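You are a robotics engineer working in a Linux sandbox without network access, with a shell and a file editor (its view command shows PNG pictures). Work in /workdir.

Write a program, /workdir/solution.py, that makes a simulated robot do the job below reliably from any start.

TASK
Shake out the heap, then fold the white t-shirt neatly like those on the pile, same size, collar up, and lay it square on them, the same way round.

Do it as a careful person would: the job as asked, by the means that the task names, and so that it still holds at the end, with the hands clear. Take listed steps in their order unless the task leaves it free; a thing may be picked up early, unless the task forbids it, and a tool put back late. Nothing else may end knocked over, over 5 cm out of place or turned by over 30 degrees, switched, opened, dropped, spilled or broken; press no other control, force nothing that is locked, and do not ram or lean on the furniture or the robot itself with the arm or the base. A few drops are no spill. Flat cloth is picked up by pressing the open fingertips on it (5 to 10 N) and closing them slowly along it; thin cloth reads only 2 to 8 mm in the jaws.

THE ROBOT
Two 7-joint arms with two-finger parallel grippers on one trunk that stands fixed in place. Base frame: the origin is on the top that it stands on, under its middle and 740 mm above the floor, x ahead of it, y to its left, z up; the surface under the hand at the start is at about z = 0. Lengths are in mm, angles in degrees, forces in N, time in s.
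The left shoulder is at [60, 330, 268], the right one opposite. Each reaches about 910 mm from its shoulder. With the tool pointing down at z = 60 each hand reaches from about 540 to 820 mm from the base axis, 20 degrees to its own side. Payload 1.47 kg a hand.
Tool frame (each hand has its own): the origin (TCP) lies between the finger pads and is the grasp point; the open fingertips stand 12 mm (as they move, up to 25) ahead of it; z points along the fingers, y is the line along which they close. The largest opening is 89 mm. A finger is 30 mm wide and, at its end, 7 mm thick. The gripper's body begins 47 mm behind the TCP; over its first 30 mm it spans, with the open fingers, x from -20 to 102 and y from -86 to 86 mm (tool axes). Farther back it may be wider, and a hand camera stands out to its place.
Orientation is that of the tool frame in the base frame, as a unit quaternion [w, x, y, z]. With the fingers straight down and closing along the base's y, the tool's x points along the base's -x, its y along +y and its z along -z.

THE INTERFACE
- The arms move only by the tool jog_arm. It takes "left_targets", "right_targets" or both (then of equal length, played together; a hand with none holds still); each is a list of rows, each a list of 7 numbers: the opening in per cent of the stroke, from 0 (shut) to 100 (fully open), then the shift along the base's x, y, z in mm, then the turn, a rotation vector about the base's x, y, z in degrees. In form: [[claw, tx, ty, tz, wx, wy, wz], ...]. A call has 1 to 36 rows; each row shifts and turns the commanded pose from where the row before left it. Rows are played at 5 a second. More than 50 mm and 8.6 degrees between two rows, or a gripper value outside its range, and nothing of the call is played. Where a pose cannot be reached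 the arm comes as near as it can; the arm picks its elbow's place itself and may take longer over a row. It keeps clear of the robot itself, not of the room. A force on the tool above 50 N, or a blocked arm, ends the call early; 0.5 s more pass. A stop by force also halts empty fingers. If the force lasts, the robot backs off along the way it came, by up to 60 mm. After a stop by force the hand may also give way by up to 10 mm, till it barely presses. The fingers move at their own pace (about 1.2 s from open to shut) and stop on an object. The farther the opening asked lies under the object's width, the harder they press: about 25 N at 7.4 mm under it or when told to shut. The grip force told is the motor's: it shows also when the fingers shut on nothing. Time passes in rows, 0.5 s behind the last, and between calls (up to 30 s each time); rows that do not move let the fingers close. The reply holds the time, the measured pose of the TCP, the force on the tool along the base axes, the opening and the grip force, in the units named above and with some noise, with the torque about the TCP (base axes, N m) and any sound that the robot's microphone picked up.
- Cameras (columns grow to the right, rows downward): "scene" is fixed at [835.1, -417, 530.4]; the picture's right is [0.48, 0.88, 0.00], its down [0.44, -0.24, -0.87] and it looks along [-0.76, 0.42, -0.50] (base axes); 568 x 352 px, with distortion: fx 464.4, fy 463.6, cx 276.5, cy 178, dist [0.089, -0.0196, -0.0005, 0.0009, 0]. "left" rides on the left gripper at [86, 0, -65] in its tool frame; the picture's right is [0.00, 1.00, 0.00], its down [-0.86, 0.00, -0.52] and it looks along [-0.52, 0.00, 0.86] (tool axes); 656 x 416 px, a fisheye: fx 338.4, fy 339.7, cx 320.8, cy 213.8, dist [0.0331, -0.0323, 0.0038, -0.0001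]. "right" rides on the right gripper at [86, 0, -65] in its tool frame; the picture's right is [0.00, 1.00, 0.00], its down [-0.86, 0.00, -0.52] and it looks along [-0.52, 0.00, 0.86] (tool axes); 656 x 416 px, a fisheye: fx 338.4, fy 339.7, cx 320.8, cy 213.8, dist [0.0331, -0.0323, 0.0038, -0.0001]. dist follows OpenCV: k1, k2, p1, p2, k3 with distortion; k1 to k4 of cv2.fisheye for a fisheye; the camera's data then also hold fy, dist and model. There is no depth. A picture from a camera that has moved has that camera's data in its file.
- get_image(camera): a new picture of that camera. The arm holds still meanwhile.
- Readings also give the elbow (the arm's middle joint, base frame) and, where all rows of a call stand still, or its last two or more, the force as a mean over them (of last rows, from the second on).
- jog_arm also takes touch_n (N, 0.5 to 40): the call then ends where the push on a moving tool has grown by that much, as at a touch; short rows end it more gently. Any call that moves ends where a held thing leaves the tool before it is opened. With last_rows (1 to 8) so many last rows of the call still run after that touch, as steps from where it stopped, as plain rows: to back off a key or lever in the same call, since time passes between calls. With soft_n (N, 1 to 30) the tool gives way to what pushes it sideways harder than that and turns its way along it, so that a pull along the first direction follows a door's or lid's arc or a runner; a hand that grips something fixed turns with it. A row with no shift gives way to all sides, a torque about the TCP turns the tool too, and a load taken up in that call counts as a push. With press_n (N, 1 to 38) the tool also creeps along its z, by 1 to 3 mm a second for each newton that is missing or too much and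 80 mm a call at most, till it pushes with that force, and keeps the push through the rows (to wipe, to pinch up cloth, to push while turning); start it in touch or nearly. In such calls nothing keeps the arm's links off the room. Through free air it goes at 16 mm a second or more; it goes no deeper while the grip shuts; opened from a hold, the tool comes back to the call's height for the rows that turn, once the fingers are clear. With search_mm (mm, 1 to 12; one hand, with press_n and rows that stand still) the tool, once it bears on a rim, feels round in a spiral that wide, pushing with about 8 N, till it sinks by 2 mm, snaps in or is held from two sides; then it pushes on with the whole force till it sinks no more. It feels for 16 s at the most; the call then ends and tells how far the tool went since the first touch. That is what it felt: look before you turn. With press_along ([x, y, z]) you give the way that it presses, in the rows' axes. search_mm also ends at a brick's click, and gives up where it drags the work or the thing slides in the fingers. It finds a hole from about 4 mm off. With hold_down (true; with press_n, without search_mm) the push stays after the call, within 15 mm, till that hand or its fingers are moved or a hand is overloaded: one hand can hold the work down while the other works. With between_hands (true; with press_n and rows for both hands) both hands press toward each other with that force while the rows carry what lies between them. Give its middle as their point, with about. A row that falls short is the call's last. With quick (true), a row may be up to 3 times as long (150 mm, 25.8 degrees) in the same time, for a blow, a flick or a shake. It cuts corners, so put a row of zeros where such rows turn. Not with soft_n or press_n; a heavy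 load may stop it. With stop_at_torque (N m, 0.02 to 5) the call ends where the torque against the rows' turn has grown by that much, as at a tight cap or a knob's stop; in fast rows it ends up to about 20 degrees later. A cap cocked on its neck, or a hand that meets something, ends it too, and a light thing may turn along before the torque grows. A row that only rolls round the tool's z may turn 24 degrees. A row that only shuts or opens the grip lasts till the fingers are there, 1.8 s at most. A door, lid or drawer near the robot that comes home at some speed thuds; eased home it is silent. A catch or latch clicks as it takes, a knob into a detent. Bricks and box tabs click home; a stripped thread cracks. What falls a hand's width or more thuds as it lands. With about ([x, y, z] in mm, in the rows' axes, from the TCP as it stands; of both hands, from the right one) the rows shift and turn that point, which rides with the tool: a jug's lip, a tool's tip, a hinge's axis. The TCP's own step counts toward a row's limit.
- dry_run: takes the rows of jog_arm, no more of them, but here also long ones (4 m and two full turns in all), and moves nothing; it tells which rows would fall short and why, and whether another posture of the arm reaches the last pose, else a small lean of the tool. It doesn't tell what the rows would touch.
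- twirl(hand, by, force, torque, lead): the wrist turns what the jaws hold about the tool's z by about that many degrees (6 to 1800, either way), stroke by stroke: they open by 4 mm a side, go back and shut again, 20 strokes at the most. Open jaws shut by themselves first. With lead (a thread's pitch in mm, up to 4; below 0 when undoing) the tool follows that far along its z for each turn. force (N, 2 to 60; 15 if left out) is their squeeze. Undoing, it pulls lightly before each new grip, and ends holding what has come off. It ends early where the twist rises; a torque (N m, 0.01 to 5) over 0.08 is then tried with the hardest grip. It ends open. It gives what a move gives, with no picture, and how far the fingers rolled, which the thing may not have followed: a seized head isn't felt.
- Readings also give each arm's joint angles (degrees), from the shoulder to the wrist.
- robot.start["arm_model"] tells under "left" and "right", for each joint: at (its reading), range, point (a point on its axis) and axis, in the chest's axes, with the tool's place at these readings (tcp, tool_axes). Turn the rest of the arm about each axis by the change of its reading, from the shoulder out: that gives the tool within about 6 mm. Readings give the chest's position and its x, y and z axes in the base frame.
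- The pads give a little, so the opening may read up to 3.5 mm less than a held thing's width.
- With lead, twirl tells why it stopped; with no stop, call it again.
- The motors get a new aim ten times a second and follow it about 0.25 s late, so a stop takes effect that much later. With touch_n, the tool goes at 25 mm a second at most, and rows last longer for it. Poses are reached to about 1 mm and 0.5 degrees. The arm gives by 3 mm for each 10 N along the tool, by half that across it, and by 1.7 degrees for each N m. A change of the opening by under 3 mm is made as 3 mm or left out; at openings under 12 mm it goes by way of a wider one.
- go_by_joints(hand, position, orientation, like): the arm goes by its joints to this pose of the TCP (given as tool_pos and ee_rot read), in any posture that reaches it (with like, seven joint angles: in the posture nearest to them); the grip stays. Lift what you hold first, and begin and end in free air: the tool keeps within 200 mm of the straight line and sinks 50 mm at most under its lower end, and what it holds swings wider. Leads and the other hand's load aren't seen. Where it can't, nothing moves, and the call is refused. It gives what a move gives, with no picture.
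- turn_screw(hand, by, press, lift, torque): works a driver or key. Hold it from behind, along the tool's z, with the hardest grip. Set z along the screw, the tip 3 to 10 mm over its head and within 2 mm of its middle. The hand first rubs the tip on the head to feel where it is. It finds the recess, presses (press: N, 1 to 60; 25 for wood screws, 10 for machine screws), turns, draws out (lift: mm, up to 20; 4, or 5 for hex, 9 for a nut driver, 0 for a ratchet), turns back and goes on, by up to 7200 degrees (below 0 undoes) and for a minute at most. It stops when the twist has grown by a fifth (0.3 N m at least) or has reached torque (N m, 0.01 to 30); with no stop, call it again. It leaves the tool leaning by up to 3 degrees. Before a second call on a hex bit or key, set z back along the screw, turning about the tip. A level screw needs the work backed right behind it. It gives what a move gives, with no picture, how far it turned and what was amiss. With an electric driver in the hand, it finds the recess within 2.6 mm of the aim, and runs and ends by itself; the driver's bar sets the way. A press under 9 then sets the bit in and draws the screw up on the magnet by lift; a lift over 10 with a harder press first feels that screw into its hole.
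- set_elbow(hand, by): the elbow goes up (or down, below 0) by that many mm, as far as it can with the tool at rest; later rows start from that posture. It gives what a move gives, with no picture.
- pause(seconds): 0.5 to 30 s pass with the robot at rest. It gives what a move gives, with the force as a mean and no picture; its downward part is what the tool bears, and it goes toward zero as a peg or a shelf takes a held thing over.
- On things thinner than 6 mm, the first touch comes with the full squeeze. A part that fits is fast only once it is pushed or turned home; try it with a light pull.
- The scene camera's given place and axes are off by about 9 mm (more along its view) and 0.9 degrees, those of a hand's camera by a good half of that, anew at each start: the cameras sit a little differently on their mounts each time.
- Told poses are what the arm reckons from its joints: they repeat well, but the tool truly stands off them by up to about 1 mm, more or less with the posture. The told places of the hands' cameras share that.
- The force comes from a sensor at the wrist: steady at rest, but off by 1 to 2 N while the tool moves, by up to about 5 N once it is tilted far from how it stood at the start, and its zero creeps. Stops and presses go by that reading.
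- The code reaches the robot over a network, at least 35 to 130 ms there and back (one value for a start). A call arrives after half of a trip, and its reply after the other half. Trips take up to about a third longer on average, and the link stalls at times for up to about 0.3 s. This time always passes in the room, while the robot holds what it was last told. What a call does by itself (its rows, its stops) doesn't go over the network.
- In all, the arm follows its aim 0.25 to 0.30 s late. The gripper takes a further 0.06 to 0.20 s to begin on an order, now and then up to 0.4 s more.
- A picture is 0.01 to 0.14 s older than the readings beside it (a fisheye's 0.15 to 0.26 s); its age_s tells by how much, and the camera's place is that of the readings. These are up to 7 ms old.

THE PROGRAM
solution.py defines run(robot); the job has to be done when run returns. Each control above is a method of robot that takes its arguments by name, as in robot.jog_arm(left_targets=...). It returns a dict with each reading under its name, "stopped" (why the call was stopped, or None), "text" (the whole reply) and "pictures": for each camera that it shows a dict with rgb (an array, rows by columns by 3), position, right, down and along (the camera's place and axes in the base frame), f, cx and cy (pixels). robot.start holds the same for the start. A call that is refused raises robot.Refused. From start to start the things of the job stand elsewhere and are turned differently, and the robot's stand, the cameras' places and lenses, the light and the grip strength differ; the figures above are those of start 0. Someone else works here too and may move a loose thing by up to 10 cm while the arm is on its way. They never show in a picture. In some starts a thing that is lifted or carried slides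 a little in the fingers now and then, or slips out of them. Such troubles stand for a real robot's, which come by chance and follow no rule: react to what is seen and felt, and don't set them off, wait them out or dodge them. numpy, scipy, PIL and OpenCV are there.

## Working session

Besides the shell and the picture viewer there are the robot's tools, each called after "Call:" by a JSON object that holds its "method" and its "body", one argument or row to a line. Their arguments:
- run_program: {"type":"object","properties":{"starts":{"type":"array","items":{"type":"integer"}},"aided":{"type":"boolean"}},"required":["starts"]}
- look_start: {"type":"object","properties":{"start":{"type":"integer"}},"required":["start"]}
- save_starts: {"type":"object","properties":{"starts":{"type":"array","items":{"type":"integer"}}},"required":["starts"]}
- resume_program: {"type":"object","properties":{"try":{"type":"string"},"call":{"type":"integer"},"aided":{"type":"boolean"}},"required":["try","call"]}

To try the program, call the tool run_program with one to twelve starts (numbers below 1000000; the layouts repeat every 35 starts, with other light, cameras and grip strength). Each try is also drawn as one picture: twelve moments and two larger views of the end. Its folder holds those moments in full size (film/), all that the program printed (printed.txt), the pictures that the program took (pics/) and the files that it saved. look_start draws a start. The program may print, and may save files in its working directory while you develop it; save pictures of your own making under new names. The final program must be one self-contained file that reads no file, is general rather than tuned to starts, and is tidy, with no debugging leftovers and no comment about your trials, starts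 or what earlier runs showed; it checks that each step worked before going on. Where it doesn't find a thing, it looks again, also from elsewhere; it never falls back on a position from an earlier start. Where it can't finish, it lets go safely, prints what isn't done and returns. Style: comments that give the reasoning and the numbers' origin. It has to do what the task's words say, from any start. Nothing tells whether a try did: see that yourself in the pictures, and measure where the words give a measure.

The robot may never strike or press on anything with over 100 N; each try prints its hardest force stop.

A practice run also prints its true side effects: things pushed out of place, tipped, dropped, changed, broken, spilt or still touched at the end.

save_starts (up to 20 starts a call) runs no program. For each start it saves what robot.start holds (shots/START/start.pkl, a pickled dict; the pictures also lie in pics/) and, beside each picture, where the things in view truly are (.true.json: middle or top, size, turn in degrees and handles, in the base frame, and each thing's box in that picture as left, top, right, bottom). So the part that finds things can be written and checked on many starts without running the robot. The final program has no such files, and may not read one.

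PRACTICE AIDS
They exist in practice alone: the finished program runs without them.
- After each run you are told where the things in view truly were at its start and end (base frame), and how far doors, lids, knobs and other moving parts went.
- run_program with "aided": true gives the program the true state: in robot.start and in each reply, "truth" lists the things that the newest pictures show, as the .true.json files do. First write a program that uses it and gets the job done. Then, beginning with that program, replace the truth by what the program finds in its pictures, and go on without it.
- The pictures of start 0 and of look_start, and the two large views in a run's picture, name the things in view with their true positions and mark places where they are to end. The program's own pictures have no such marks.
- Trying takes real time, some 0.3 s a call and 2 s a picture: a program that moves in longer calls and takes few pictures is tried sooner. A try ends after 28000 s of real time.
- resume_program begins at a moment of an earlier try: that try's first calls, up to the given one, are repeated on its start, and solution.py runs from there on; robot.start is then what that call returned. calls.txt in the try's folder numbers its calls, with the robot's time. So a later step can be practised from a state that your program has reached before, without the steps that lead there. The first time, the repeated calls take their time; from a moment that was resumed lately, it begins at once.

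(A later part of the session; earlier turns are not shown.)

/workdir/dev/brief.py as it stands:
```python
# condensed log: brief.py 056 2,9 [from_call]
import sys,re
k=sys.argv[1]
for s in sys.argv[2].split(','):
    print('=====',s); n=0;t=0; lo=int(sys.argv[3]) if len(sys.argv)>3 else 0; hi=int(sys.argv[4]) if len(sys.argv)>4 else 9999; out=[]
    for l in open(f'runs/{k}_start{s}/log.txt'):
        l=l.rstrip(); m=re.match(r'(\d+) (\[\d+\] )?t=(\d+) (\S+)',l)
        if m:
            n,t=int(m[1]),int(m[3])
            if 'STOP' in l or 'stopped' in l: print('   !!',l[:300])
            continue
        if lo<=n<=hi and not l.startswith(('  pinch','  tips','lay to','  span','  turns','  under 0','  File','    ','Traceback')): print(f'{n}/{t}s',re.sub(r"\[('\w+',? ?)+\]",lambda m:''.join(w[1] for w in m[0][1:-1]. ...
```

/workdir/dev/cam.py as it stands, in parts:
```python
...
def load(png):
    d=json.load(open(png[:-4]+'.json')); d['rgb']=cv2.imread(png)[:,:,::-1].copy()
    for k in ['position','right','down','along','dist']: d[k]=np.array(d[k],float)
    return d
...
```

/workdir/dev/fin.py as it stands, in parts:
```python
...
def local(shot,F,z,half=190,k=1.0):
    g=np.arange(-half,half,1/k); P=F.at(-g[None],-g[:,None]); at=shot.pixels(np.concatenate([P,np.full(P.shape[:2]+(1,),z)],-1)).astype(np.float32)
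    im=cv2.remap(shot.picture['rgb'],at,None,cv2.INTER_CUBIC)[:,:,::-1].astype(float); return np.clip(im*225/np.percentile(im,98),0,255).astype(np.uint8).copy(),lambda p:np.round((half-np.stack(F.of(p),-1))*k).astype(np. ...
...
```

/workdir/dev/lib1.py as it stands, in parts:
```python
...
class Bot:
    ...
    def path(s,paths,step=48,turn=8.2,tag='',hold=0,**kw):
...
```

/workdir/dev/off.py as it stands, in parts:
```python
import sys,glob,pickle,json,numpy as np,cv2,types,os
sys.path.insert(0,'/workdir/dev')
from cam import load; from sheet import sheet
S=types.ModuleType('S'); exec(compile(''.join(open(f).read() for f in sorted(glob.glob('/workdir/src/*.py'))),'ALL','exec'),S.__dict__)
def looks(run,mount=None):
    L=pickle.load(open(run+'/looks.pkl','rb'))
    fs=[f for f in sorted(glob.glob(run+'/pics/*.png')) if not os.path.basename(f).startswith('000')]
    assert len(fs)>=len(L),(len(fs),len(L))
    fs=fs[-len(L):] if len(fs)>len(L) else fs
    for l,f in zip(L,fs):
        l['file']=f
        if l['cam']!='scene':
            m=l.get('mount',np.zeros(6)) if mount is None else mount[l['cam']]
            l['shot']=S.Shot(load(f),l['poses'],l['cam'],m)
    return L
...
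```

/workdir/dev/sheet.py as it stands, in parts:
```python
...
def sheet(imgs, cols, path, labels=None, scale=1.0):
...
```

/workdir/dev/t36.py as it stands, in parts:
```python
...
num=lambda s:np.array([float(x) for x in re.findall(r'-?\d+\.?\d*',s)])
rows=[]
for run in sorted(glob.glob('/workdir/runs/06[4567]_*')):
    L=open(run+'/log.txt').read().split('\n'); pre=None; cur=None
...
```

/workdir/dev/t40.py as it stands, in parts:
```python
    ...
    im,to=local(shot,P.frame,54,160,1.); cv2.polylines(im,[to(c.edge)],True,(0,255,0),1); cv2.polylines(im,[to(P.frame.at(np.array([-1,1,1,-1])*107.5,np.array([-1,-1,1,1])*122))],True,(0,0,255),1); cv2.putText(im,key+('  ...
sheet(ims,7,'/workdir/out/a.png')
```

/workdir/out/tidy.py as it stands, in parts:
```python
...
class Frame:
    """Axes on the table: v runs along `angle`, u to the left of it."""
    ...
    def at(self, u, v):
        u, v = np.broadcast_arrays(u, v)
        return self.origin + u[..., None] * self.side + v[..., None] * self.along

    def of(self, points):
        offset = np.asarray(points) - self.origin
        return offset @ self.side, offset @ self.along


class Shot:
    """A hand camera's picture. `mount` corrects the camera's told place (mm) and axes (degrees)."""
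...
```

```bash
cd /workdir; python3 dev/brief.py 068 179,180,203,192 | grep -v "flat?\|   by \|^.*s $\|Traceback" | cut -c1-170 | grep -v " hem \[\|state 0.[3-7]"; R=runs/068_start188; awk '/^153 /,/^161 /' $R/log.txt | cut -c1-200 | grep -v "travel"; awk '/^323 /,/^329 /' runs/068_start181/log.txt | cut -c1-200
```

```text
===== 179
13/21s calib 5 4 [-5.7, -2.5, -11.2, 0.0, -0.2, 0.8, -7.0] 1.51
17/26s surveyed [369,-588] 184.78 198.0 221.0 walls [(-180, 223), (180, 234)]
73/146s state 0.97 dss
91/214s state 0.99 dssh
109/260s state 0.99 dsshh
109/260s   ease -26.55 best -19.73
110/260s flap 1 [224,375,166,21] 94.5
123/290s one flap: stray 3.0 neck 16.94 other side [161,159]
123/290s flap -1 [221,372,155,21] 90.27
136/317s strip [186,187,187,189,190,187,185,190,192] neck 10.71 len 483.45
149/346s   folded [324,171] 95.32 196.0 244.0 ends [122,126] ink 0  widths [194,196,196,196,198,195,194,190,189]
162/375s   folded [306,252] 272.54 203.0 229.0 ends [118,116] ink 360 [-7,-34] widths [189,194,198,201,205,207,203,203,186]
162/375s   p67 203.8 232.8 box [208,241] out [2,2,6,3] fill 0.92 rough 18.4
164/379s stack -30.43 -30.43
177/409s   folded [312,240] 272.47 197.0 226.0 ends [110,112] ink 334 [-8,-24] widths [191,191,195,195,197,201,201,197,182]
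177/409s   p67 197.8 228.0 box [205,237] out [4,3,8,2] fill 0.91 rough 25.21
179/414s stack -37.06 -37.06
203/468s   folded [371,-596] 178.37 210.0 212.0 ends [97,116] ink 222 [-3,-17] widths [152,186,225,221,213,203,199,191,155]
203/468s   p67 214.2 215.0 box [224,231] out [3,7,9,6] fill 0.82 rough 50.93
203/468s   off [12,-1,-11,-12,16,-2,-7,-7] turn -8.05 [4,-2] 5.71
203/468s <run_path>.Trouble: it is not smooth, it does not lie square on the pile
278/635s state 0.97 ddss
296/675s state 0.99 ddssh
296/675s   ease -26.36 best -19.73
297/675s flap 1 [214,372,171,24] 94.5
310/704s one flap: stray 5.0 neck 5.45 other side [165,169]
310/704s flap -1 [206,335,155,15] 93.14
323/731s strip [191,189,187,183,183,181,179,179,181] neck -2.11 len 478.54
336/764s   folded [325,185] 90.4 185.0 251.0 ends [126,131] ink 0  widths [177,179,179,183,185,187,187,186,189]
354/800s   folded [329,280] 274.81 185.0 240.0 ends [126,122] ink 356 [-4,-43] widths [178,170,172,179,185,191,196,203,202]
354/800s   p67 193.8 245.8 box [205,253] out [6,5,5,2] fill 0.87 rough 30.01
356/805s stack -47.72 -47.72
376/855s   folded [382,-592] 183.83 179.0 232.0 ends [123,119] ink 407 [-3,-33] widths [183,181,178,176,179,181,183,188,194]
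376/855s   p67 183.0 240.0 box [198,244] out [8,7,3,1] fill 0.89 rough 15.71
376/855s   off [-10,-10,-6,14,-8,-4,-6,14] turn -2.55 [0,-13] -4.09
376/855s <run_path>.Trouble: its width is off
458/1024s state 0.97 dsss
477/1068s state 0.97 dsssh
477/1068s   ease -26.33 best -19.73
478/1068s flap 1 [209,385,167,20] 94.5
491/1098s one flap: stray 9.0 neck 11.37 other side [168,166]
491/1098s flap -1 [227,354,163,20] 91.66
504/1127s strip [189,189,191,187,183,181,181,180,181] neck 0.25 len 481.19
516/1154s strip [189,191,191,189,183,183,181,181,181] neck -1.71 len 480.24
529/1186s   folded [331,174] 89.24 183.0 245.0 ends [117,123] ink 0  widths [181,181,183,181,181,183,185,189,189]
543/1219s   folded [328,257] 269.34 187.0 241.0 ends [119,124] ink 386 [-2,-43] widths [175,177,177,181,187,193,197,199,198]
543/1219s   p67 195.6 243.0 box [198,253] out [1,2,8,3] fill 0.9 rough 25.83
545/1223s stack -45.24 -45.24
565/1270s   folded [372,-584] 189.38 186.0 230.0 ends [119,114] ink 314 [2,-37] widths [180,178,180,184,188,187,185,195,191]
565/1270s   p67 188.0 232.8 box [199,238] out [4,6,4,2] fill 0.9 rough 17.92
565/1270s   off [-16,-1,-5,6,-12,-1,-7,5] turn 3.05 [-9,-5] 3.68
===== 180
13/21s calib 5 4 [-1.4, 0.7, 4.3, -0.2, 0.1, 0.3, -4.0] 1.38
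17/27s surveyed [362,-523] 177.09 201.0 224.0 walls [(-179, 219), (180, 232)]
118/246s state 0.97 ddsss
137/315s state 0.99 ddsssh
155/354s state 0.99 ddssshh
155/354s   ease -5.41 best 1.51
156/354s flap 1 [218,372,164,23] 96.0
169/383s one flap: stray 5.0 neck -7.56 other side [168,177]
169/383s flap -1 [219,385,161,18] 97.89
182/410s strip [191,195,198,199,201,203,204,205,209] neck -7.82 len 486.16
194/431s strip [190,195,203,206,207,207,208,207,210] neck -11.95 len 484.04
209/461s   folded [359,-169] -87.77 212.0 234.0 ends [115,131] ink 0  widths [213,213,212,215,213,211,211,195,187]
224/496s   folded [356,-258] 91.4 215.0 238.0 ends [106,102] ink 302 [8,-31] widths [209,209,207,209,215,217,213,216,177]
224/496s   p67 214.8 241.0 box [219,247] out [3,1,5,1] fill 0.91 rough 18.95
226/500s stack -5.07 -5.07
243/540s   folded [366,-524] 179.49 227.0 229.0 ends [125,105] ink 410 [8,-28] widths [225,225,227,229,231,227,224,219,196]
243/540s   p67 227.8 232.8 box [230,251] out [0,2,15,3] fill 0.89 rough 10.31
243/540s   off [10,10,-2,2,8,9,4,2] turn 1.13 [1,-3] -3.27
243/540s <run_path>.Trouble: its width is off, something sticks out
356/779s state 0.96 ddssss
375/820s state 0.98 ddssssh
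393/860s state 0.98 ddsssshh
410/900s state 0.99 ddsssshhh
410/900s   ease -5.49 best 1.51
411/900s flap 1 [210,335,166,23] 95.0
424/928s one flap: stray 8.0 neck 13.68 other side [165,165]
424/928s flap -1 [204,384,162,22] 91.58
437/955s strip [179,183,183,185,187,185,183,185,189] neck 10.32 len 484.77
451/983s   folded [342,-212] -86.61 192.0 243.0 ends [129,121] ink 0  widths [190,189,192,189,194,195,198,173,175]
465/1014s   folded [337,-233] 94.36 190.0 228.0 ends [117,111] ink 307 [-10,-36] widths [178,182,181,186,191,192,195,198,198]
465/1014s   p67 192.0 230.0 box [201,244] out [2,7,11,3] fill 0.88 rough 19.63
467/1018s stack -8.11 -8.11
484/1061s   folded [356,-528] 175.24 199.0 227.0 ends [115,121] ink 419 [-6,-31] widths [194,196,198,200,200,202,198,199,201]
484/1061s   p67 200.6 230.8 box [205,239] out [1,3,8,1] fill 0.92 rough 18.27
484/1061s   off [1,-6,7,-10,0,-2,6,-11] turn -2.77 [4,6] -1.23
===== 203
13/21s calib 5 4 [1.1, 4.3, 3.8, -0.2, -0.1, -0.2, -5.7] 1.08
19/28s surveyed [342,417] -51.52 199.0 224.0 walls [(-45, 526), (180, 320)]
109/277s state 0.89 dsdss
128/348s state 0.83 dsdssh
150/403s state 0.85 dsdsshs
186/512s state 0.95 dsdsshsss
205/552s state 0.98 dsdsshsssh
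223/590s state 0.99 dsdsshssshh
223/590s   ease -19.25 best -10.91
224/590s flap 1 [185,335,170,22] 95.0
238/618s one flap: stray 4.0 neck 7.05 other side [159,167]
238/618s flap -1 [216,355,148,13] 93.24
252/652s strip [188,192,191,190,190,188,181,183,187] neck -5.9 len 479.75
267/686s   folded [249,6] -155.94 203.0 228.0 ends [130,140] ink 0  widths [196,196,200,201,204,205,207,204,205]
285/727s   folded [301,32] 23.37 207.0 231.0 ends [133,126] ink 362 [-3,-37] widths [189,193,198,203,209,207,208,213,216]
285/727s   p67 207.8 241.0 box [218,252] out [2,8,9,2] fill 0.88 rough 20.22
287/730s stack -1.46 -1.46
301/763s   folded [317,32] 26.49 207.0 229.0 ends [122,121] ink 365 [-4,-34] widths [189,191,196,200,207,209,209,215,216]
301/763s   p67 209.0 234.0 box [222,241] out [4,8,5,2] fill 0.89 rough 23.81
303/766s stack -3.68 -3.68
319/804s   folded [340,423] -51.83 214.0 228.0 ends [123,124] ink 413 [-4,-30] widths [199,202,205,211,214,214,218,215,217]
319/804s   p67 215.0 235.8 box [221,243] out [2,4,7,0] fill 0.91 rough 18.09
319/804s   off [3,6,4,-2,1,9,3,-2] turn -0.95 [-1,-1] -1.23
===== 192
13/23s calib 5 4 [-1.5, -3.5, 1.2, -0.2, -0.1, -0.4, -8.3] 1.6
17/29s surveyed [471,-501] 181.4 199.0 222.0 walls [(179, 119), (180, 132)]
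115/261s state 0.97 dssss
134/333s state 0.99 dssssh
134/333s   ease -9.77 best 0.67
135/333s flap 1 [199,377,165,17] 95.0
148/363s one flap: stray 8.0 neck -8.64 other side [169,170]
148/363s flap -1 [224,367,161,17] 97.16
161/390s strip [196,193,193,192,190,190,187,185,187] neck -6.8 len 478.12
177/421s   folded [454,135] 67.91 200.0 235.0 ends [125,132] ink 0  widths [197,197,198,200,200,200,201,197,195]
194/456s   folded [494,222] 253.26 200.0 231.0 ends [122,124] ink 278 [11,-30] widths [190,190,191,199,200,201,201,203,201]
194/456s   p67 200.0 237.6 box [205,244] out [2,3,5,1] fill 0.93 rough 14.01
196/460s stack -10.41 -10.41
217/511s   folded [473,-501] 179.3 199.0 234.0 ends [117,110] ink 354 [12,-28] widths [205,201,199,202,201,197,197,206,205]
217/511s   p67 203.4 236.0 box [208,245] out [4,1,10,0] fill 0.92 rough 11.4
217/511s   off [-4,2,9,0,0,4,12,0] turn -3.08 [-3,2] -4.09
153 t=352 pic right
strip [192,195,196,197,200,199,198,198,199] neck 3.38 len 481.87
  pinch -0.67 ('l', [313, 260, 42, 210, 5, -9]) ('r', [177, 180, 42, 230, 17, 4])
156 [1836] t=359 pinch<handle L[327,267,130,210,-6,-6] w66.5 F[0,0,0] e2 R[164,173,130,230,19,16] w65.5 F[1,0,0] e2 
157 [1840] t=360 pinch<handle L[313,260,42,210,5,-8] w66.5 F[0,0,0] e6 R[177,180,41,230,17,4] w65.5 F[0,0,1] e11 
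158 [1855] t=362 pinch<handle L[312,262,23,210,4,-7] w69.2 F[-7,4,13] e4 R[176,182,29,230,16,5] w66.0 F[-1,0,5] e11 
159 [1869] t=363 pinch<handle L[314,262,28,210,5,-8] w8.8 F[0,1,3] e5 R[172,185,32,230,16,5] w3.2 F[1,0,1] e12 stopped in row 1 (left hand): the force on the tool passed its limit at 50 N (the reading
TROUBLE ^^^^^^^^^^^^^^
  File "solution.py", line 1447, in set_claws
    self.jog({hand: [STILL] for hand in hands}, **options)
    ~~~~~~~~^^^^^^^^^^^^^^^^^^^^^^^^^^^^^^^^^^^^^^^^^^^^^^
  File "solution.py", line 1443, in jog
    raise Trouble(f"a move ended early ({reply['stopped'] or 'out of reach'})")
<run_path>.Trouble: a move ended early (stopped in row 1 (left hand): the force on the tool passed its limit at 50 N (the readings are from after the stop); the commanded pose is now the measured one)

160 [1885] t=365 set_down<_run_code L[314,262,28,210,5,-8] w44.5 F[1,0,0] e5 R[172,185,32,230,16,5] w44.0 F[1,0,0] e11 
161 [1893] t=366 rise<set_down L[313,262,130,210,-7,-5] w44.5 F[0,0,-1] e4 R[172,184,130,230,18,17] w44.0 F[1,0,0] e2 
323 t=775 pic left
state 0.87 ['draw', 'spread', 'spread', 'spread']
   flat? 16.13 29.31 -29.8 [-1,1]
hem [158,227] -34.79 face_up False ink 0 4 11
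  by hem_laying True turns False
lay to [240,-164] 240.0
  pinch -78.48 ('l', [241, 328, 42, 80, 5, 28]) ('r', [70, 108, 42, 235, -8, -11])
324 [3845] t=779 go_by_joints<travel L[240,328,130,80,5,28] w88.5 F[0,1,0] e11 R[322,-146,520,215,4,3] w31.2 F[0,0,0] e3 
325 [3848] t=781 go_by_joints<travel L[241,328,131,80,5,28] w88.5 F[0,1,0] e12 R[235,54,200,235,0,0] w31.2 F[0,0,1] e2 
326 [3850] t=782 go_by_joints<travel L[241,328,130,80,5,28] w88.5 F[0,1,0] e12 R[69,108,130,235,-8,-12] w31.2 F[-1,0,0] e2 
327 [3852] t=784 pinch<lay L[241,328,130,80,5,28] w43.7 F[0,1,0] e11 R[70,108,130,235,-8,-12] w44.5 F[0,0,0] e3 
328 [3858] t=785 pinch<lay L[241,330,49,80,4,29] w43.7 F[0,1,0] e12 R[70,105,46,235,-8,-12] w44.5 F[0,0,0] e7 stopped in row 2 (left hand): the force on the tool passed its limit at 50 N (the readings
TROUBLE pinch
    self.arms.move([plan.start])
    ~~~~~~~~~~~~~~^^^^^^^^^^^^^^
  File "solution.py", line 1475, in move
    self.jog(steps, quick=quick)
    ~~~~~~~~^^^^^^^^^^^^^^^^^^^^
  File "solution.py", line 1443, in jog
    raise Trouble(f"a move ended early ({reply['stopped'] or 'out of reach'})")
<run_path>.Trouble: a move ended early (stopped in row 2 (left hand): the force on the tool passed its limit at 50 N (the readings are from after the stop); the commanded pose is now the measured one)

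329 [3862] t=786 set_down<_run_code L[241,329,49,80,4,29] w43.7 F[0,1,0] e12 R[70,105,46,235,-8,-12] w44.5 F[0,0,0] e7 
```

```bash
cd /workdir; python3 - <<'E'
import re,glob,numpy as np
for b in ('066','067','068'):
    T={}
    for run in sorted(glob.glob(f'runs/{b}_*')):
        T[run[-3:]]=np.array([[int(m[1]),int(m[2])] for m in re.finditer(r'^\d+ \[(\d+)\] t=(\d+)',open(run+'/log.txt').read(),re.M)])
    end=max(t[-1,0] for t in T.values()); out=[]
    for a in range(0,end-300,600):
        act=[t for t in T.values() if t[-1,0]>a+300]
        sp=[(np.interp(min(a+600,t[-1,0]),*t.T)-np.interp(a,*t.T))/(min(a+600,t[-1,0])-a) for t in act]
        out.append(f'{len(act)}:{1/np.mean(sp):.1f}')
    print(b,end,' '.join(out))
E
R=runs/068_start209; awk '/^187 /,/^220 /' $R/log.txt | cut -c1-170 | grep "pinch"; awk '/^415 /,/^455 /' $R/log.txt | cut -c1-170 | grep "pinch"
```

```text
066 5416 10:6.8 10:5.3 9:5.7 9:5.4 8:5.6 5:5.2 3:5.3 3:4.8 2:5.0
067 4672 10:3.7 10:3.4 9:4.1 4:2.7 2:2.2 2:3.4 2:5.0 1:3.5
068 8611 10:5.7 10:5.8 10:5.2 10:5.0 8:5.0 7:4.5 6:4.3 6:4.2 6:4.8 2:3.9 2:4.9 1:3.6 1:2.8 1:2.2
  pinch -24.29 ('l', [530, 267, 42, 152, -5, -9]) ('r', [379, 310, 42, 192, 16, -7])
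190 [2160] t=430 pinch<handle L[545,264,130,152,-5,-9] w57.6 F[0,0,0] e1 R[365,314,130,192,18,-2] w57.6 F[0,-1,0] e1 
191 [2164] t=432 pinch<handle L[530,267,42,152,-5,-9] w57.6 F[0,0,0] e1 R[380,310,45,191,16,-7] w57.6 F[0,0,1] e0 
192 [2179] t=434 pinch<handle L[531,269,26,152,-4,-8] w58.2 F[-2,3,7] e2 R[380,312,30,191,16,-6] w57.9 F[-1,0,5] e2 
193 [2197] t=435 pinch<handle L[531,267,28,152,-5,-9] w2.9 F[-1,-1,7] e0 R[379,311,30,192,16,-7] w1.6 F[0,1,5] e1 
194 [2218] t=438 pinch<handle L[532,267,29,152,-5,-9] w30.7 F[-1,0,2] e1 R[380,312,32,192,16,-6] w30.7 F[1,-1,3] e1 
195 [2228] t=440 rise<pinch L[529,267,124,152,-5,-9] w30.7 F[0,0,-1] e0 R[379,308,122,191,18,-2] w30.7 F[0,-1,1] e0 
  pinch -7.18 ('l', [534, 270, 42, 172, -1, -10]) ('r', [374, 301, 42, 192, 16, -7])
202 [2248] t=454 pinch<handle L[549,267,131,172,-1,-10] w65.9 F[0,0,0] e1 R[359,305,130,192,18,-2] w65.9 F[0,-1,0] e1 
203 [2256] t=456 pinch<handle L[533,269,41,172,-2,-10] w65.9 F[0,0,0] e1 R[374,301,43,191,16,-7] w65.9 F[0,0,0] e1 
204 [2271] t=458 pinch<handle L[534,271,25,172,-1,-10] w66.9 F[-2,2,6] e2 R[374,303,29,191,16,-6] w66.6 F[0,0,5] e2 
205 [2291] t=460 pinch<handle L[535,268,27,172,-1,-10] w3.5 F[-1,-2,7] e2 R[373,303,30,192,16,-6] w1.6 F[-2,-2,9] e0 
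206 [2308] t=462 pinch<handle L[535,267,28,172,-1,-10] w31.4 F[0,-1,1] e2 R[374,303,32,192,16,-7] w30.7 F[1,-1,3] e1 
207 [2315] t=464 rise<pinch L[534,269,124,172,-2,-10] w31.4 F[0,0,0] e1 R[374,300,122,192,19,-2] w30.7 F[0,0,1] e1 
  pinch -6.31 ('l', [534, 266, 42, 152, -5, -9]) ('r', [374, 297, 42, 192, 16, -7])
214 [2331] t=477 pinch<handle L[548,263,130,152,-5,-9] w74.2 F[0,0,0] e1 R[359,301,130,192,18,-1] w73.6 F[0,0,0] e2 
215 [2335] t=478 pinch<handle L[533,267,43,151,-5,-9] w74.2 F[0,0,0] e1 R[373,297,42,192,16,-7] w73.6 F[0,0,-1] e1 
216 [2349] t=480 pinch<handle L[535,268,23,152,-4,-9] w75.2 F[-1,2,5] e1 R[373,300,28,192,16,-6] w74.2 F[-1,0,5] e2 
217 [2369] t=482 pinch<handle L[535,265,27,151,-4,-9] w3.2 F[0,0,7] e2 R[373,301,30,191,16,-6] w1.6 F[0,2,7] e2 
218 [2384] t=485 pinch<handle L[536,265,28,151,-5,-9] w30.7 F[-1,-1,2] e2 R[374,301,32,191,16,-6] w30.7 F[0,-1,3] e2 
219 [2392] t=487 rise<pinch L[534,266,124,151,-5,-9] w31.4 F[0,0,0] e2 R[373,296,120,192,19,-2] w30.7 F[0,0,0] e1 
  pinch 0.84 ('l', [503, 23, 48, 160, -4, -11]) ('r', [326, 53, 48, 180, 14, -12])
418 [4154] t=918 pinch<carry_folded L[518,20,136,160,-4,-11] w80.0 F[0,0,-1] e2 R[311,55,136,180,14,-12] w79.7 F[0,0,0] e1 
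419 [4157] t=919 pinch<carry_folded L[502,23,48,160,-4,-11] w80.0 F[0,0,-1] e5 R[326,53,48,180,14,-12] w79.7 F[0,0,0] e3 
420 [4167] t=921 pinch<carry_folded L[502,22,27,160,-4,-11] w80.0 F[0,0,0] e6 R[326,53,30,180,14,-12] w79.7 F[0,-1,2] e3 
421 [4181] t=923 pinch<carry_folded L[504,25,22,161,-4,-11] w81.6 F[-1,2,5] e6 R[327,56,27,180,14,-11] w80.6 F[0,1,6] e3 
422 [4212] t=926 pinch<carry_folded L[503,20,31,160,-4,-11] w9.3 F[0,-2,7] e7 R[326,55,29,180,14,-12] w0.0 F[-2,1,8] e4 
423 [4236] t=929 pinch<carry_folded L[503,19,34,160,-4,-11] w31.4 F[0,0,0] e6 R[326,55,30,180,15,-12] w31.4 F[1,-1,2] e3 
424 [4246] t=930 rise<pinch L[502,23,122,160,-4,-11] w31.4 F[0,0,0] e4 R[326,53,125,180,14,-12] w30.7 F[0,0,0] e2 
  pinch 4.18 ('l', [506, 36, 48, 165, -3, -12]) ('r', [324, 51, 48, 175, 13, -13])
433 [4270] t=947 pinch<carry_folded L[521,35,136,165,-3,-12] w83.5 F[0,0,0] e1 R[308,52,136,175,13,-13] w83.8 F[0,0,0] e1 
434 [4272] t=948 pinch<carry_folded L[506,36,49,166,-3,-12] w83.5 F[0,0,0] e4 R[324,52,48,175,13,-13] w83.8 F[0,0,0] e2 
435 [4281] t=950 pinch<carry_folded L[506,36,27,166,-3,-12] w83.5 F[0,0,0] e5 R[324,52,29,175,13,-13] w83.8 F[0,0,2] e3 
436 [4297] t=952 pinch<carry_folded L[508,38,21,166,-3,-11] w85.1 F[-1,3,6] e5 R[325,55,26,175,13,-12] w85.1 F[1,1,6] e3 
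437 [4330] t=956 pinch<carry_folded L[508,33,31,165,-3,-12] w9.3 F[0,-2,7] e6 R[324,55,30,175,13,-13] w1.6 F[0,3,6] e2 
438 [4353] t=958 pinch<carry_folded L[508,32,32,165,-3,-12] w30.7 F[0,0,0] e6 R[324,54,31,175,13,-13] w31.7 F[1,-1,3] e3 
439 [4361] t=959 rise<pinch L[506,36,123,165,-3,-12] w30.7 F[0,0,-1] e3 R[323,51,125,175,13,-13] w31.7 F[0,0,0] e1 
  pinch 4.24 ('l', [508, 47, 48, 170, -2, -12]) ('r', [325, 44, 48, 180, 14, -12])
448 [4386] t=976 pinch<carry_folded L[524,48,136,170,-2,-12] w83.5 F[0,0,-1] e1 R[311,43,136,180,14,-12] w83.8 F[0,0,0] e1 
449 [4388] t=977 pinch<carry_folded L[508,47,48,170,-2,-12] w83.5 F[0,0,0] e4 R[325,44,48,180,14,-12] w83.8 F[0,0,0] e2 
450 [4398] t=979 pinch<carry_folded L[508,47,26,170,-2,-12] w83.5 F[0,0,0] e5 R[325,44,28,180,14,-12] w83.8 F[0,0,2] e3 
451 [4413] t=981 pinch<carry_folded L[509,49,21,170,-2,-11] w84.8 F[-2,3,6] e4 R[325,47,26,180,14,-11] w85.1 F[0,2,5] e3 
452 [4471] t=987 pinch<carry_folded L[509,44,31,169,-2,-12] w9.0 F[-1,-2,7] e6 R[325,46,30,180,14,-12] w2.9 F[0,2,6] e3 
453 [4498] t=990 pinch<carry_folded L[509,42,34,169,-2,-13] w31.4 F[0,0,0] e6 R[325,46,31,180,14,-12] w30.7 F[1,-1,3] e2 
454 [4507] t=991 rise<pinch L[508,47,121,170,-2,-12] w31.4 F[0,0,0] e2 R[325,44,126,180,14,-12] w30.7 F[0,0,0] e1 
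```

```bash
cd /workdir; export OMP_NUM_THREADS=1 OPENBLAS_NUM_THREADS=1; ls runs/068_start209/pics | head -8;  ls runs/068_start209/pics | tail -4; cat > dev/t43.py <<'E'
import sys; sys.path.insert(0,'/workdir/dev')
from off import *; from fin import local
def shot_at(run,n):
    L=pickle.load(open(run+'/looks.pkl','rb')); fs=sorted([f for f in glob.glob(run+'/pics/*.png') if not os.path.basename(f).startswith('000')],key=lambda f:int(os.path.basename(f).split('_')[0]))
    k=[l['n'] for l in L].index(n); return S.Shot(load(fs[k-len(L)]),L[k]['poses'],L[k]['cam'],L[k]['mount'])
ims=[]
for a in sys.argv[1:]:
    s,n,t=a.split(':'); x,y,ang,z=map(float,t.split(',')); run=f'/workdir/runs/068_start{s}'
    im,to=local(shot_at(run,int(n)),S.Frame([x,y],ang),z,160,1.2); cv2.putText(im,s+':'+n,(2,14),0,.5,(0,255,255),1)
    if z>40: cv2.polylines(im,[to(S.Frame([x,y],ang).at(np.array([-1,1,1,-1])*107.5,np.array([-1,-1,1,1])*122))],True,(0,0,255),1)
    ims.append(im)
sheet(ims,5,'/workdir/out/a.png')
E
grep -n "pic " runs/068_start181/log.txt | tail -3; grep -n "pile was" runs/068_*/log.txt; python3 dev/t43.py 209:413:398,-57,80,16 209:428:398,-57,80,16 209:443:398,-57,80,16 209:1040:467,-385,190,56 181:228:330,410,-49,41 181:244:330,410,-49,56 181:522:330,410,-49,41 181:536:330,410,-49,56 198:457:466,208,244,16 179:543:328,257,269,16
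```

```text
000_left.json
000_left.png
000_right.json
000_right.png
000_scene.json
000_scene.png
004_left.json
004_left.png
959_right.json
959_right.png
981_right.json
981_right.png
672:520 t=1205 pic left
676:522 t=1208 pic left
692:536 t=1245 pic left
```

View /workdir/out/a.png

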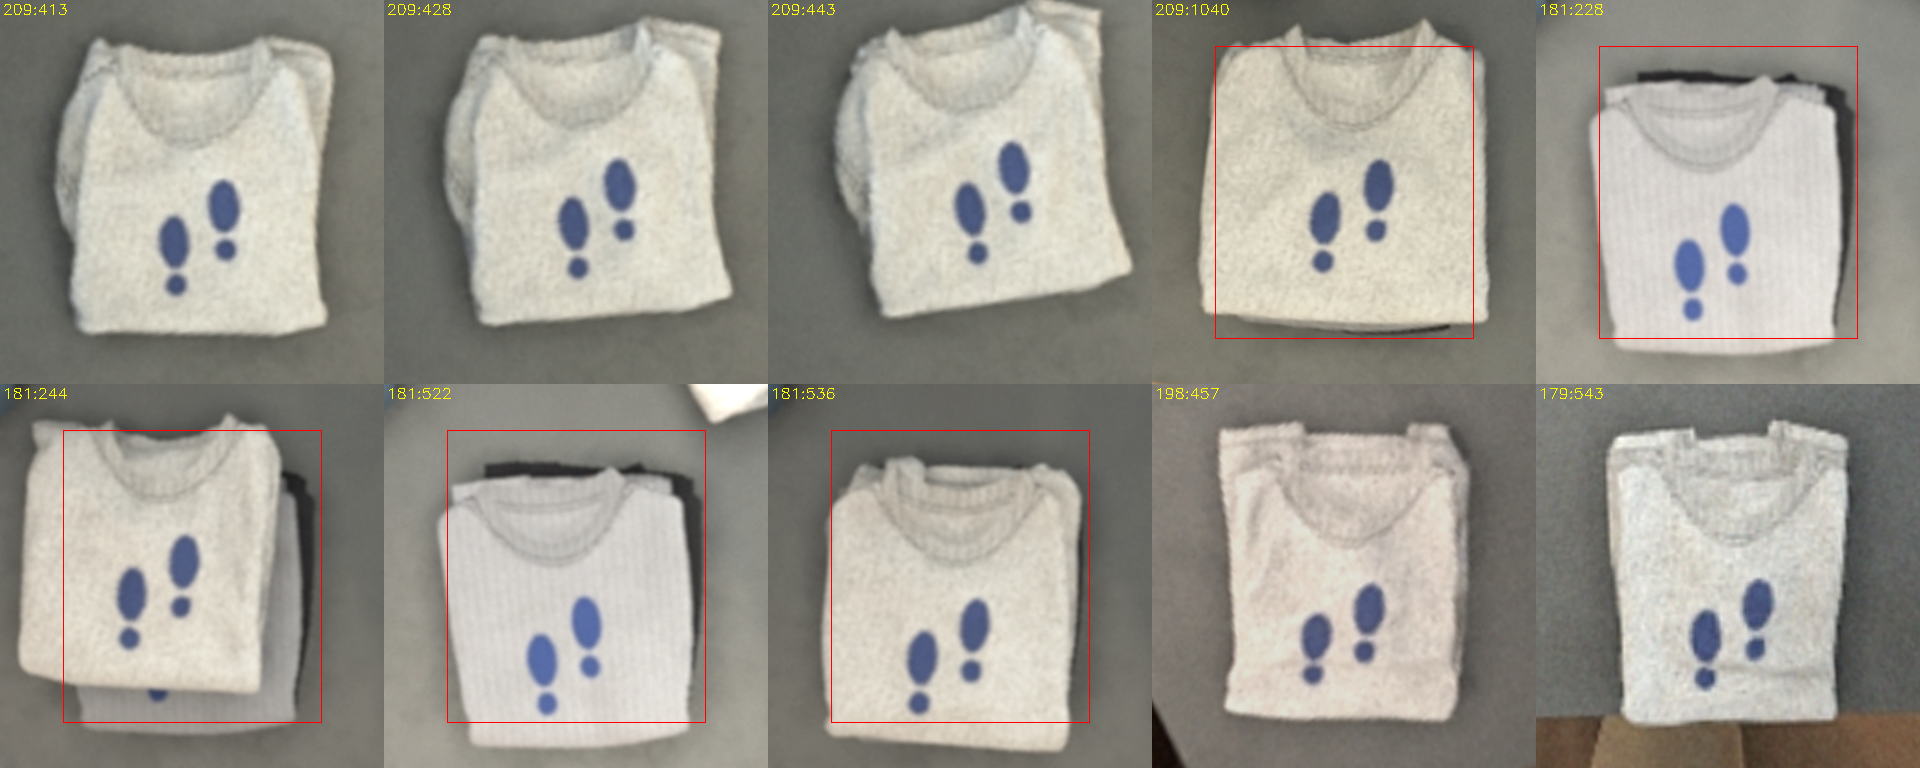

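```bash
cd /workdir; export OMP_NUM_THREADS=1 OPENBLAS_NUM_THREADS=1; sed -i 's/06\[4567\]/06[456789]/' dev/t36.py; cat > dev/t44.py <<'E'
import io,contextlib
with contextlib.redirect_stdout(io.StringIO()): exec(open('/workdir/dev/t36.py').read().split('import itertools')[0])
D=[]
for key,pre,c,post,onp,off in rows:
    if not onp: continue
    m=re.search(r'turn (\S+) (\S+)( \S+)?',off[0]); turn=float(m[1]); cu,cv=num(m[2]); t2=float(m[3]) if m[3] else turn
    PF=S.Frame([0,0],post['F'].angle-turn); PF=S.Frame(post['F'].origin-PF.at(cu,cv),PF.angle)
    u,v=pre['F'].of(c['pin'][:,:2]); U,V=PF.of(c['end'][:,:2]); o=np.argsort(-u); O=np.argsort(-U)
    span=u[o][0]-u[o][1]; app=-np.degrees(((V[O][0]-V[O][1])-(v[o][0]-v[o][1]))/span); wd=c['w0'][o][1]-c['w0'][o][0]
    appv=V.mean()-(v.mean()-c['gape']/2)
    D.append([int(key[:3]),wd,app,turn,t2,appv,c['w0'].mean()-8,c['gape']-68,cv,c['pin'][:,2].mean()>55,U.mean(),cu])
    if key[:3]>='067': print(key,np.round(D[-1][1:],1))
D=np.array(D)
for name,sel in (('066-',D[:,0]<=66),('067',D[:,0]==67),('068',D[:,0]==68),('067+',D[:,0]>=67),('all',D[:,0]>0)):
    d=D[sel]; 
    def fit(cols,y):
        A=np.column_stack([np.ones(len(d))]+[d[:,k] for k in cols]); b=np.linalg.lstsq(A,y,rcond=None)[0]; return b.round(2).tolist(),round(float(np.std(y-A@b)),1),round(float(np.sqrt(np.mean(y**2))),1)
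    print(name,len(d),'turn~wd',fit([1],d[:,3]),'turn~wd,app',fit([1,2],d[:,3]),'\n    (turn-app)~wd',fit([1],d[:,3]-d[:,2]),'fold~wd',fit([1],d[:,4]),'\n    cv~w,gape',fit([6,7],d[:,8]),'cv~app,w,gape',fit([5,6,7],d[:,8]))
E
python3 dev/t44.py
```

```text
067:148 [ -0.4  -2.1   0.6  -0.8 -11.    0.2  -8.8  -8.    0.   -1.    0. ]
067:149 [ -0.8  -0.7  -4.2  -4.1   2.    0.5  15.1 -17.    0.    1.6  10. ]
067:149 [ 0.8 -2.8 -4.4 -3.7 -1.3  0.5  3.8 17.   1.  -0.  11. ]
067:149 [  2.9  -4.8   4.5   5.3   1.2   0.2  17.4 -11.    0.    0.7  -1. ]
067:151 [  0.3  -2.   -0.1   2.  -12.7   0.6   2.3   3.    0.   -0.8  -5. ]
067:159 [-0.4 -1.3 -4.5 -4.1  2.  -1.   9.6 -8.   0.   0.1  7. ]
067:161 [  2.8  -5.1   4.    2.9  -2.8   0.6  15.  -14.    0.    0.8  -1. ]
067:162 [ 0.  -1.2  0.7  1.6 -3.   0.   8.9 -8.   0.   0.6 -8. ]
067:165 [-3.6  3.8  0.2 -0.8 -5.2  1.   7.6  9.   0.  -1.7  4. ]
067:170 [  3.3  -5.1   7.1   4.9   8.5  -0.5  17.5 -16.    0.   -1.3 -16. ]
067:170 [ 3.9 -8.7 -3.4 -1.2  1.6  1.2 -2.5 18.   0.  -5.1 -3. ]
067:173 [  0.8  -3.5   0.9   2.9  -0.2   0.   10.6 -17.    0.   -3.6  -7. ]
068:175 [-3.2  3.1 -2.6 -4.9 -0.1  1.6 15.  -4.   0.   0.8  3. ]
068:179 [-1.7  1.4 -8.   5.7  7.5 -0.7  9.6 -2.   0.  -5.1  4. ]
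068:179 [  1.3  -5.1  -2.6  -4.1   2.4   0.8  13.4 -13.    0.   -7.2   0. ]
068:179 [ 2.  -6.7  3.   3.7  0.9  0.5 11.4 -5.   0.  -6.1 -9. ]
068:180 [ 0.7 -1.4  1.1 -3.3 -6.6  0.1 -9.2 -3.   0.  -0.   1. ]
068:180 [ -1.3   2.4  -2.8  -1.2 -11.    1.4  -2.9   6.    0.   -1.5   4. ]
068:181 [ 3.9 -6.8 -8.6 19.3  0.8  0.9  8.  35.   0.  -1.1 27. ]
068:181 [ 4.3 -8.5 -8.5 -9.7 17.3  0.3 17.   6.   0.  -3.8  3. ]
068:188 [ 0.  -0.2  2.5  0.   3.3 -0.5  2.7  7.   0.  -4.4  2. ]
068:190 [-1.6  0.6 -2.  -0.4  0.8 -0.7 -4.1 -9.   0.   0.   7. ]
068:192 [-1.   0.4 -3.1 -4.1 -2.9  1.6  5.2  2.   0.  -4.8 -3. ]
068:198 [  3.6 -10.2   2.1   4.5   5.4   1.4  14.2  -2.    0.  -11.  -10. ]
068:198 [  2.8  -8.5   1.    0.8   8.6   1.   12.8  12.    0.   -7.8 -10. ]
068:203 [ 0.  -0.8 -1.  -1.2 11.7  0.1 17.  -1.   0.  -3.2 -1. ]
068:209 [ 0.  -1.  -2.6 -2.   4.2  0.   9.1 11.   0.  -1.5  0. ]
066- 36 turn~wd ([-0.94, 1.09], 2.7, 3.1) turn~wd,app ([-0.87, 1.08, 0.09], 2.7, 3.1) 
    (turn-app)~wd ([-0.13, 0.98], 2.9, 3.2) fold~wd ([-0.94, 1.09], 2.7, 3.1) 
    cv~w,gape ([0.86, 6.4, -0.66], 10.3, 15.7) cv~app,w,gape ([3.02, 1.59, 4.87, -0.55], 6.7, 15.7)
067 12 turn~wd ([-0.45, 0.69], 3.3, 3.6) turn~wd,app ([4.59, 4.88, 3.0], 2.4, 3.6) 
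    (turn-app)~wd ([1.24, 2.09], 2.9, 5.9) fold~wd ([-0.22, 0.78], 2.8, 3.2) 
    cv~w,gape ([-1.26, 9.24, -0.71], 8.5, 13.1) cv~app,w,gape ([1.99, 0.68, 10.19, -1.0], 8.0, 13.1)
068 15 turn~wd ([-2.09, -0.05], 3.7, 4.3) turn~wd,app ([-3.79, -2.06, -1.09], 3.4, 4.3) 
    (turn-app)~wd ([-0.54, 1.8], 4.4, 5.9) fold~wd ([-0.36, 0.85], 6.1, 6.4) 
    cv~w,gape ([1.65, 2.14, -0.02], 10.9, 11.3) cv~app,w,gape ([2.33, 0.93, 6.53, -0.73], 10.5, 11.3)
067+ 27 turn~wd ([-1.33, 0.27], 3.8, 4.0) turn~wd,app ([-1.08, 0.53, 0.15], 3.8, 4.0) 
    (turn-app)~wd ([0.26, 1.93], 3.9, 5.9) fold~wd ([-0.3, 0.82], 4.9, 5.2) 
    cv~w,gape ([0.3, 6.17, -0.42], 10.9, 12.1) cv~app,w,gape ([3.04, 1.02, 8.68, -1.0], 9.7, 12.1)
all 63 turn~wd ([-1.05, 0.51], 3.3, 3.5) turn~wd,app ([-0.7, 0.9, 0.34], 3.2, 3.5) 
    (turn-app)~wd ([-0.02, 1.65], 3.5, 4.6) fold~wd ([-0.66, 0.92], 3.8, 4.1) 
    cv~w,gape ([1.09, 6.52, -0.57], 10.6, 14.3) cv~app,w,gape ([1.87, 1.05, 5.96, -0.7], 8.7, 14.3)
```

```bash
cd /workdir; ls; ls dev | head -100; ls src; wc -l src/*; cat dev/ed.py; cat dev/mk.sh; cat dev/var.py
```

```text
__pycache__
dev
old
out
pics
runs
shots
solution.py
src
start0
big.py
bites.py
brief.py
cam.py
carries.npy
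ctx.py
ctxdata.py
ctxdata_017.py
design.py
e1.py
e10.py
e11.py
e12.py
e13.py
e14.py
e15.py
e16.py
e17.py
e18.py
e19.py
e2.py
e20.py
e21.py
e22.py
e23.py
e24.py
e25.py
e26.py
e27.py
e28.py
e29.py
e3.py
e30.py
e31.py
e32.py
e33.py
e34.py
e35.py
e36.py
e37.py
e38.py
e39.py
e4.py
e40.py
e41.py
e42.py
e43.py
e44.py
e5.py
e6.py
ed.py
fake.py
feas.py
feas2.py
fin.py
fin2.py
flaps.py
flat.py
hand.py
hems.py
ids.py
kin.py
landed.py
lib0.py
lib1.py
lib2.py
logp.py
mk.sh
off.py
ov.py
pics.py
post.sh
res.py
res2.py
rooms.pkl
rooms.py
row.py
sheet.py
shk.py
sl.py
sl2.py
st.py
stackim.py
stages.py
states.py
strips.py
t1.py
t10.py
t11.py
t12.py
t13.py
t14.py
t15.py
t16.py
t17.py
t18.py
t19.py
t2.py
t20.py
t21.py
10_base.py
20_vision.py
30_room.py
35_cloth.py
40_model.py
45_plans.py
50_arms.py
70_job.py
80_run.py
    64 src/10_base.py
   147 src/20_vision.py
   216 src/30_room.py
   250 src/35_cloth.py
   215 src/40_model.py
   495 src/45_plans.py
   171 src/50_arms.py
   513 src/70_job.py
    20 src/80_run.py
  2091 total
def sub(f,a,b):
    f='/workdir/src/'+f; s=open(f).read(); assert s.count(a)==1,(f,s.count(a),a); open(f,'w').write(s.replace(a,b))
def cut(f,a,b,new):
    f='/workdir/src/'+f; s=open(f).read(); i=s.index(a); k=s.index(b,i) if b else len(s); open(f,'w').write(s[:i]+new+s[k:])
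B,V,R,C,M,P,A,J,U='10_base.py 20_vision.py 30_room.py 35_cloth.py 40_model.py 45_plans.py 50_arms.py 70_job.py 80_run.py'.split()
#!/bin/sh
cd /workdir; cat src/*.py dev/logp.py "$@" > solution.py; python3 -m py_compile solution.py
```

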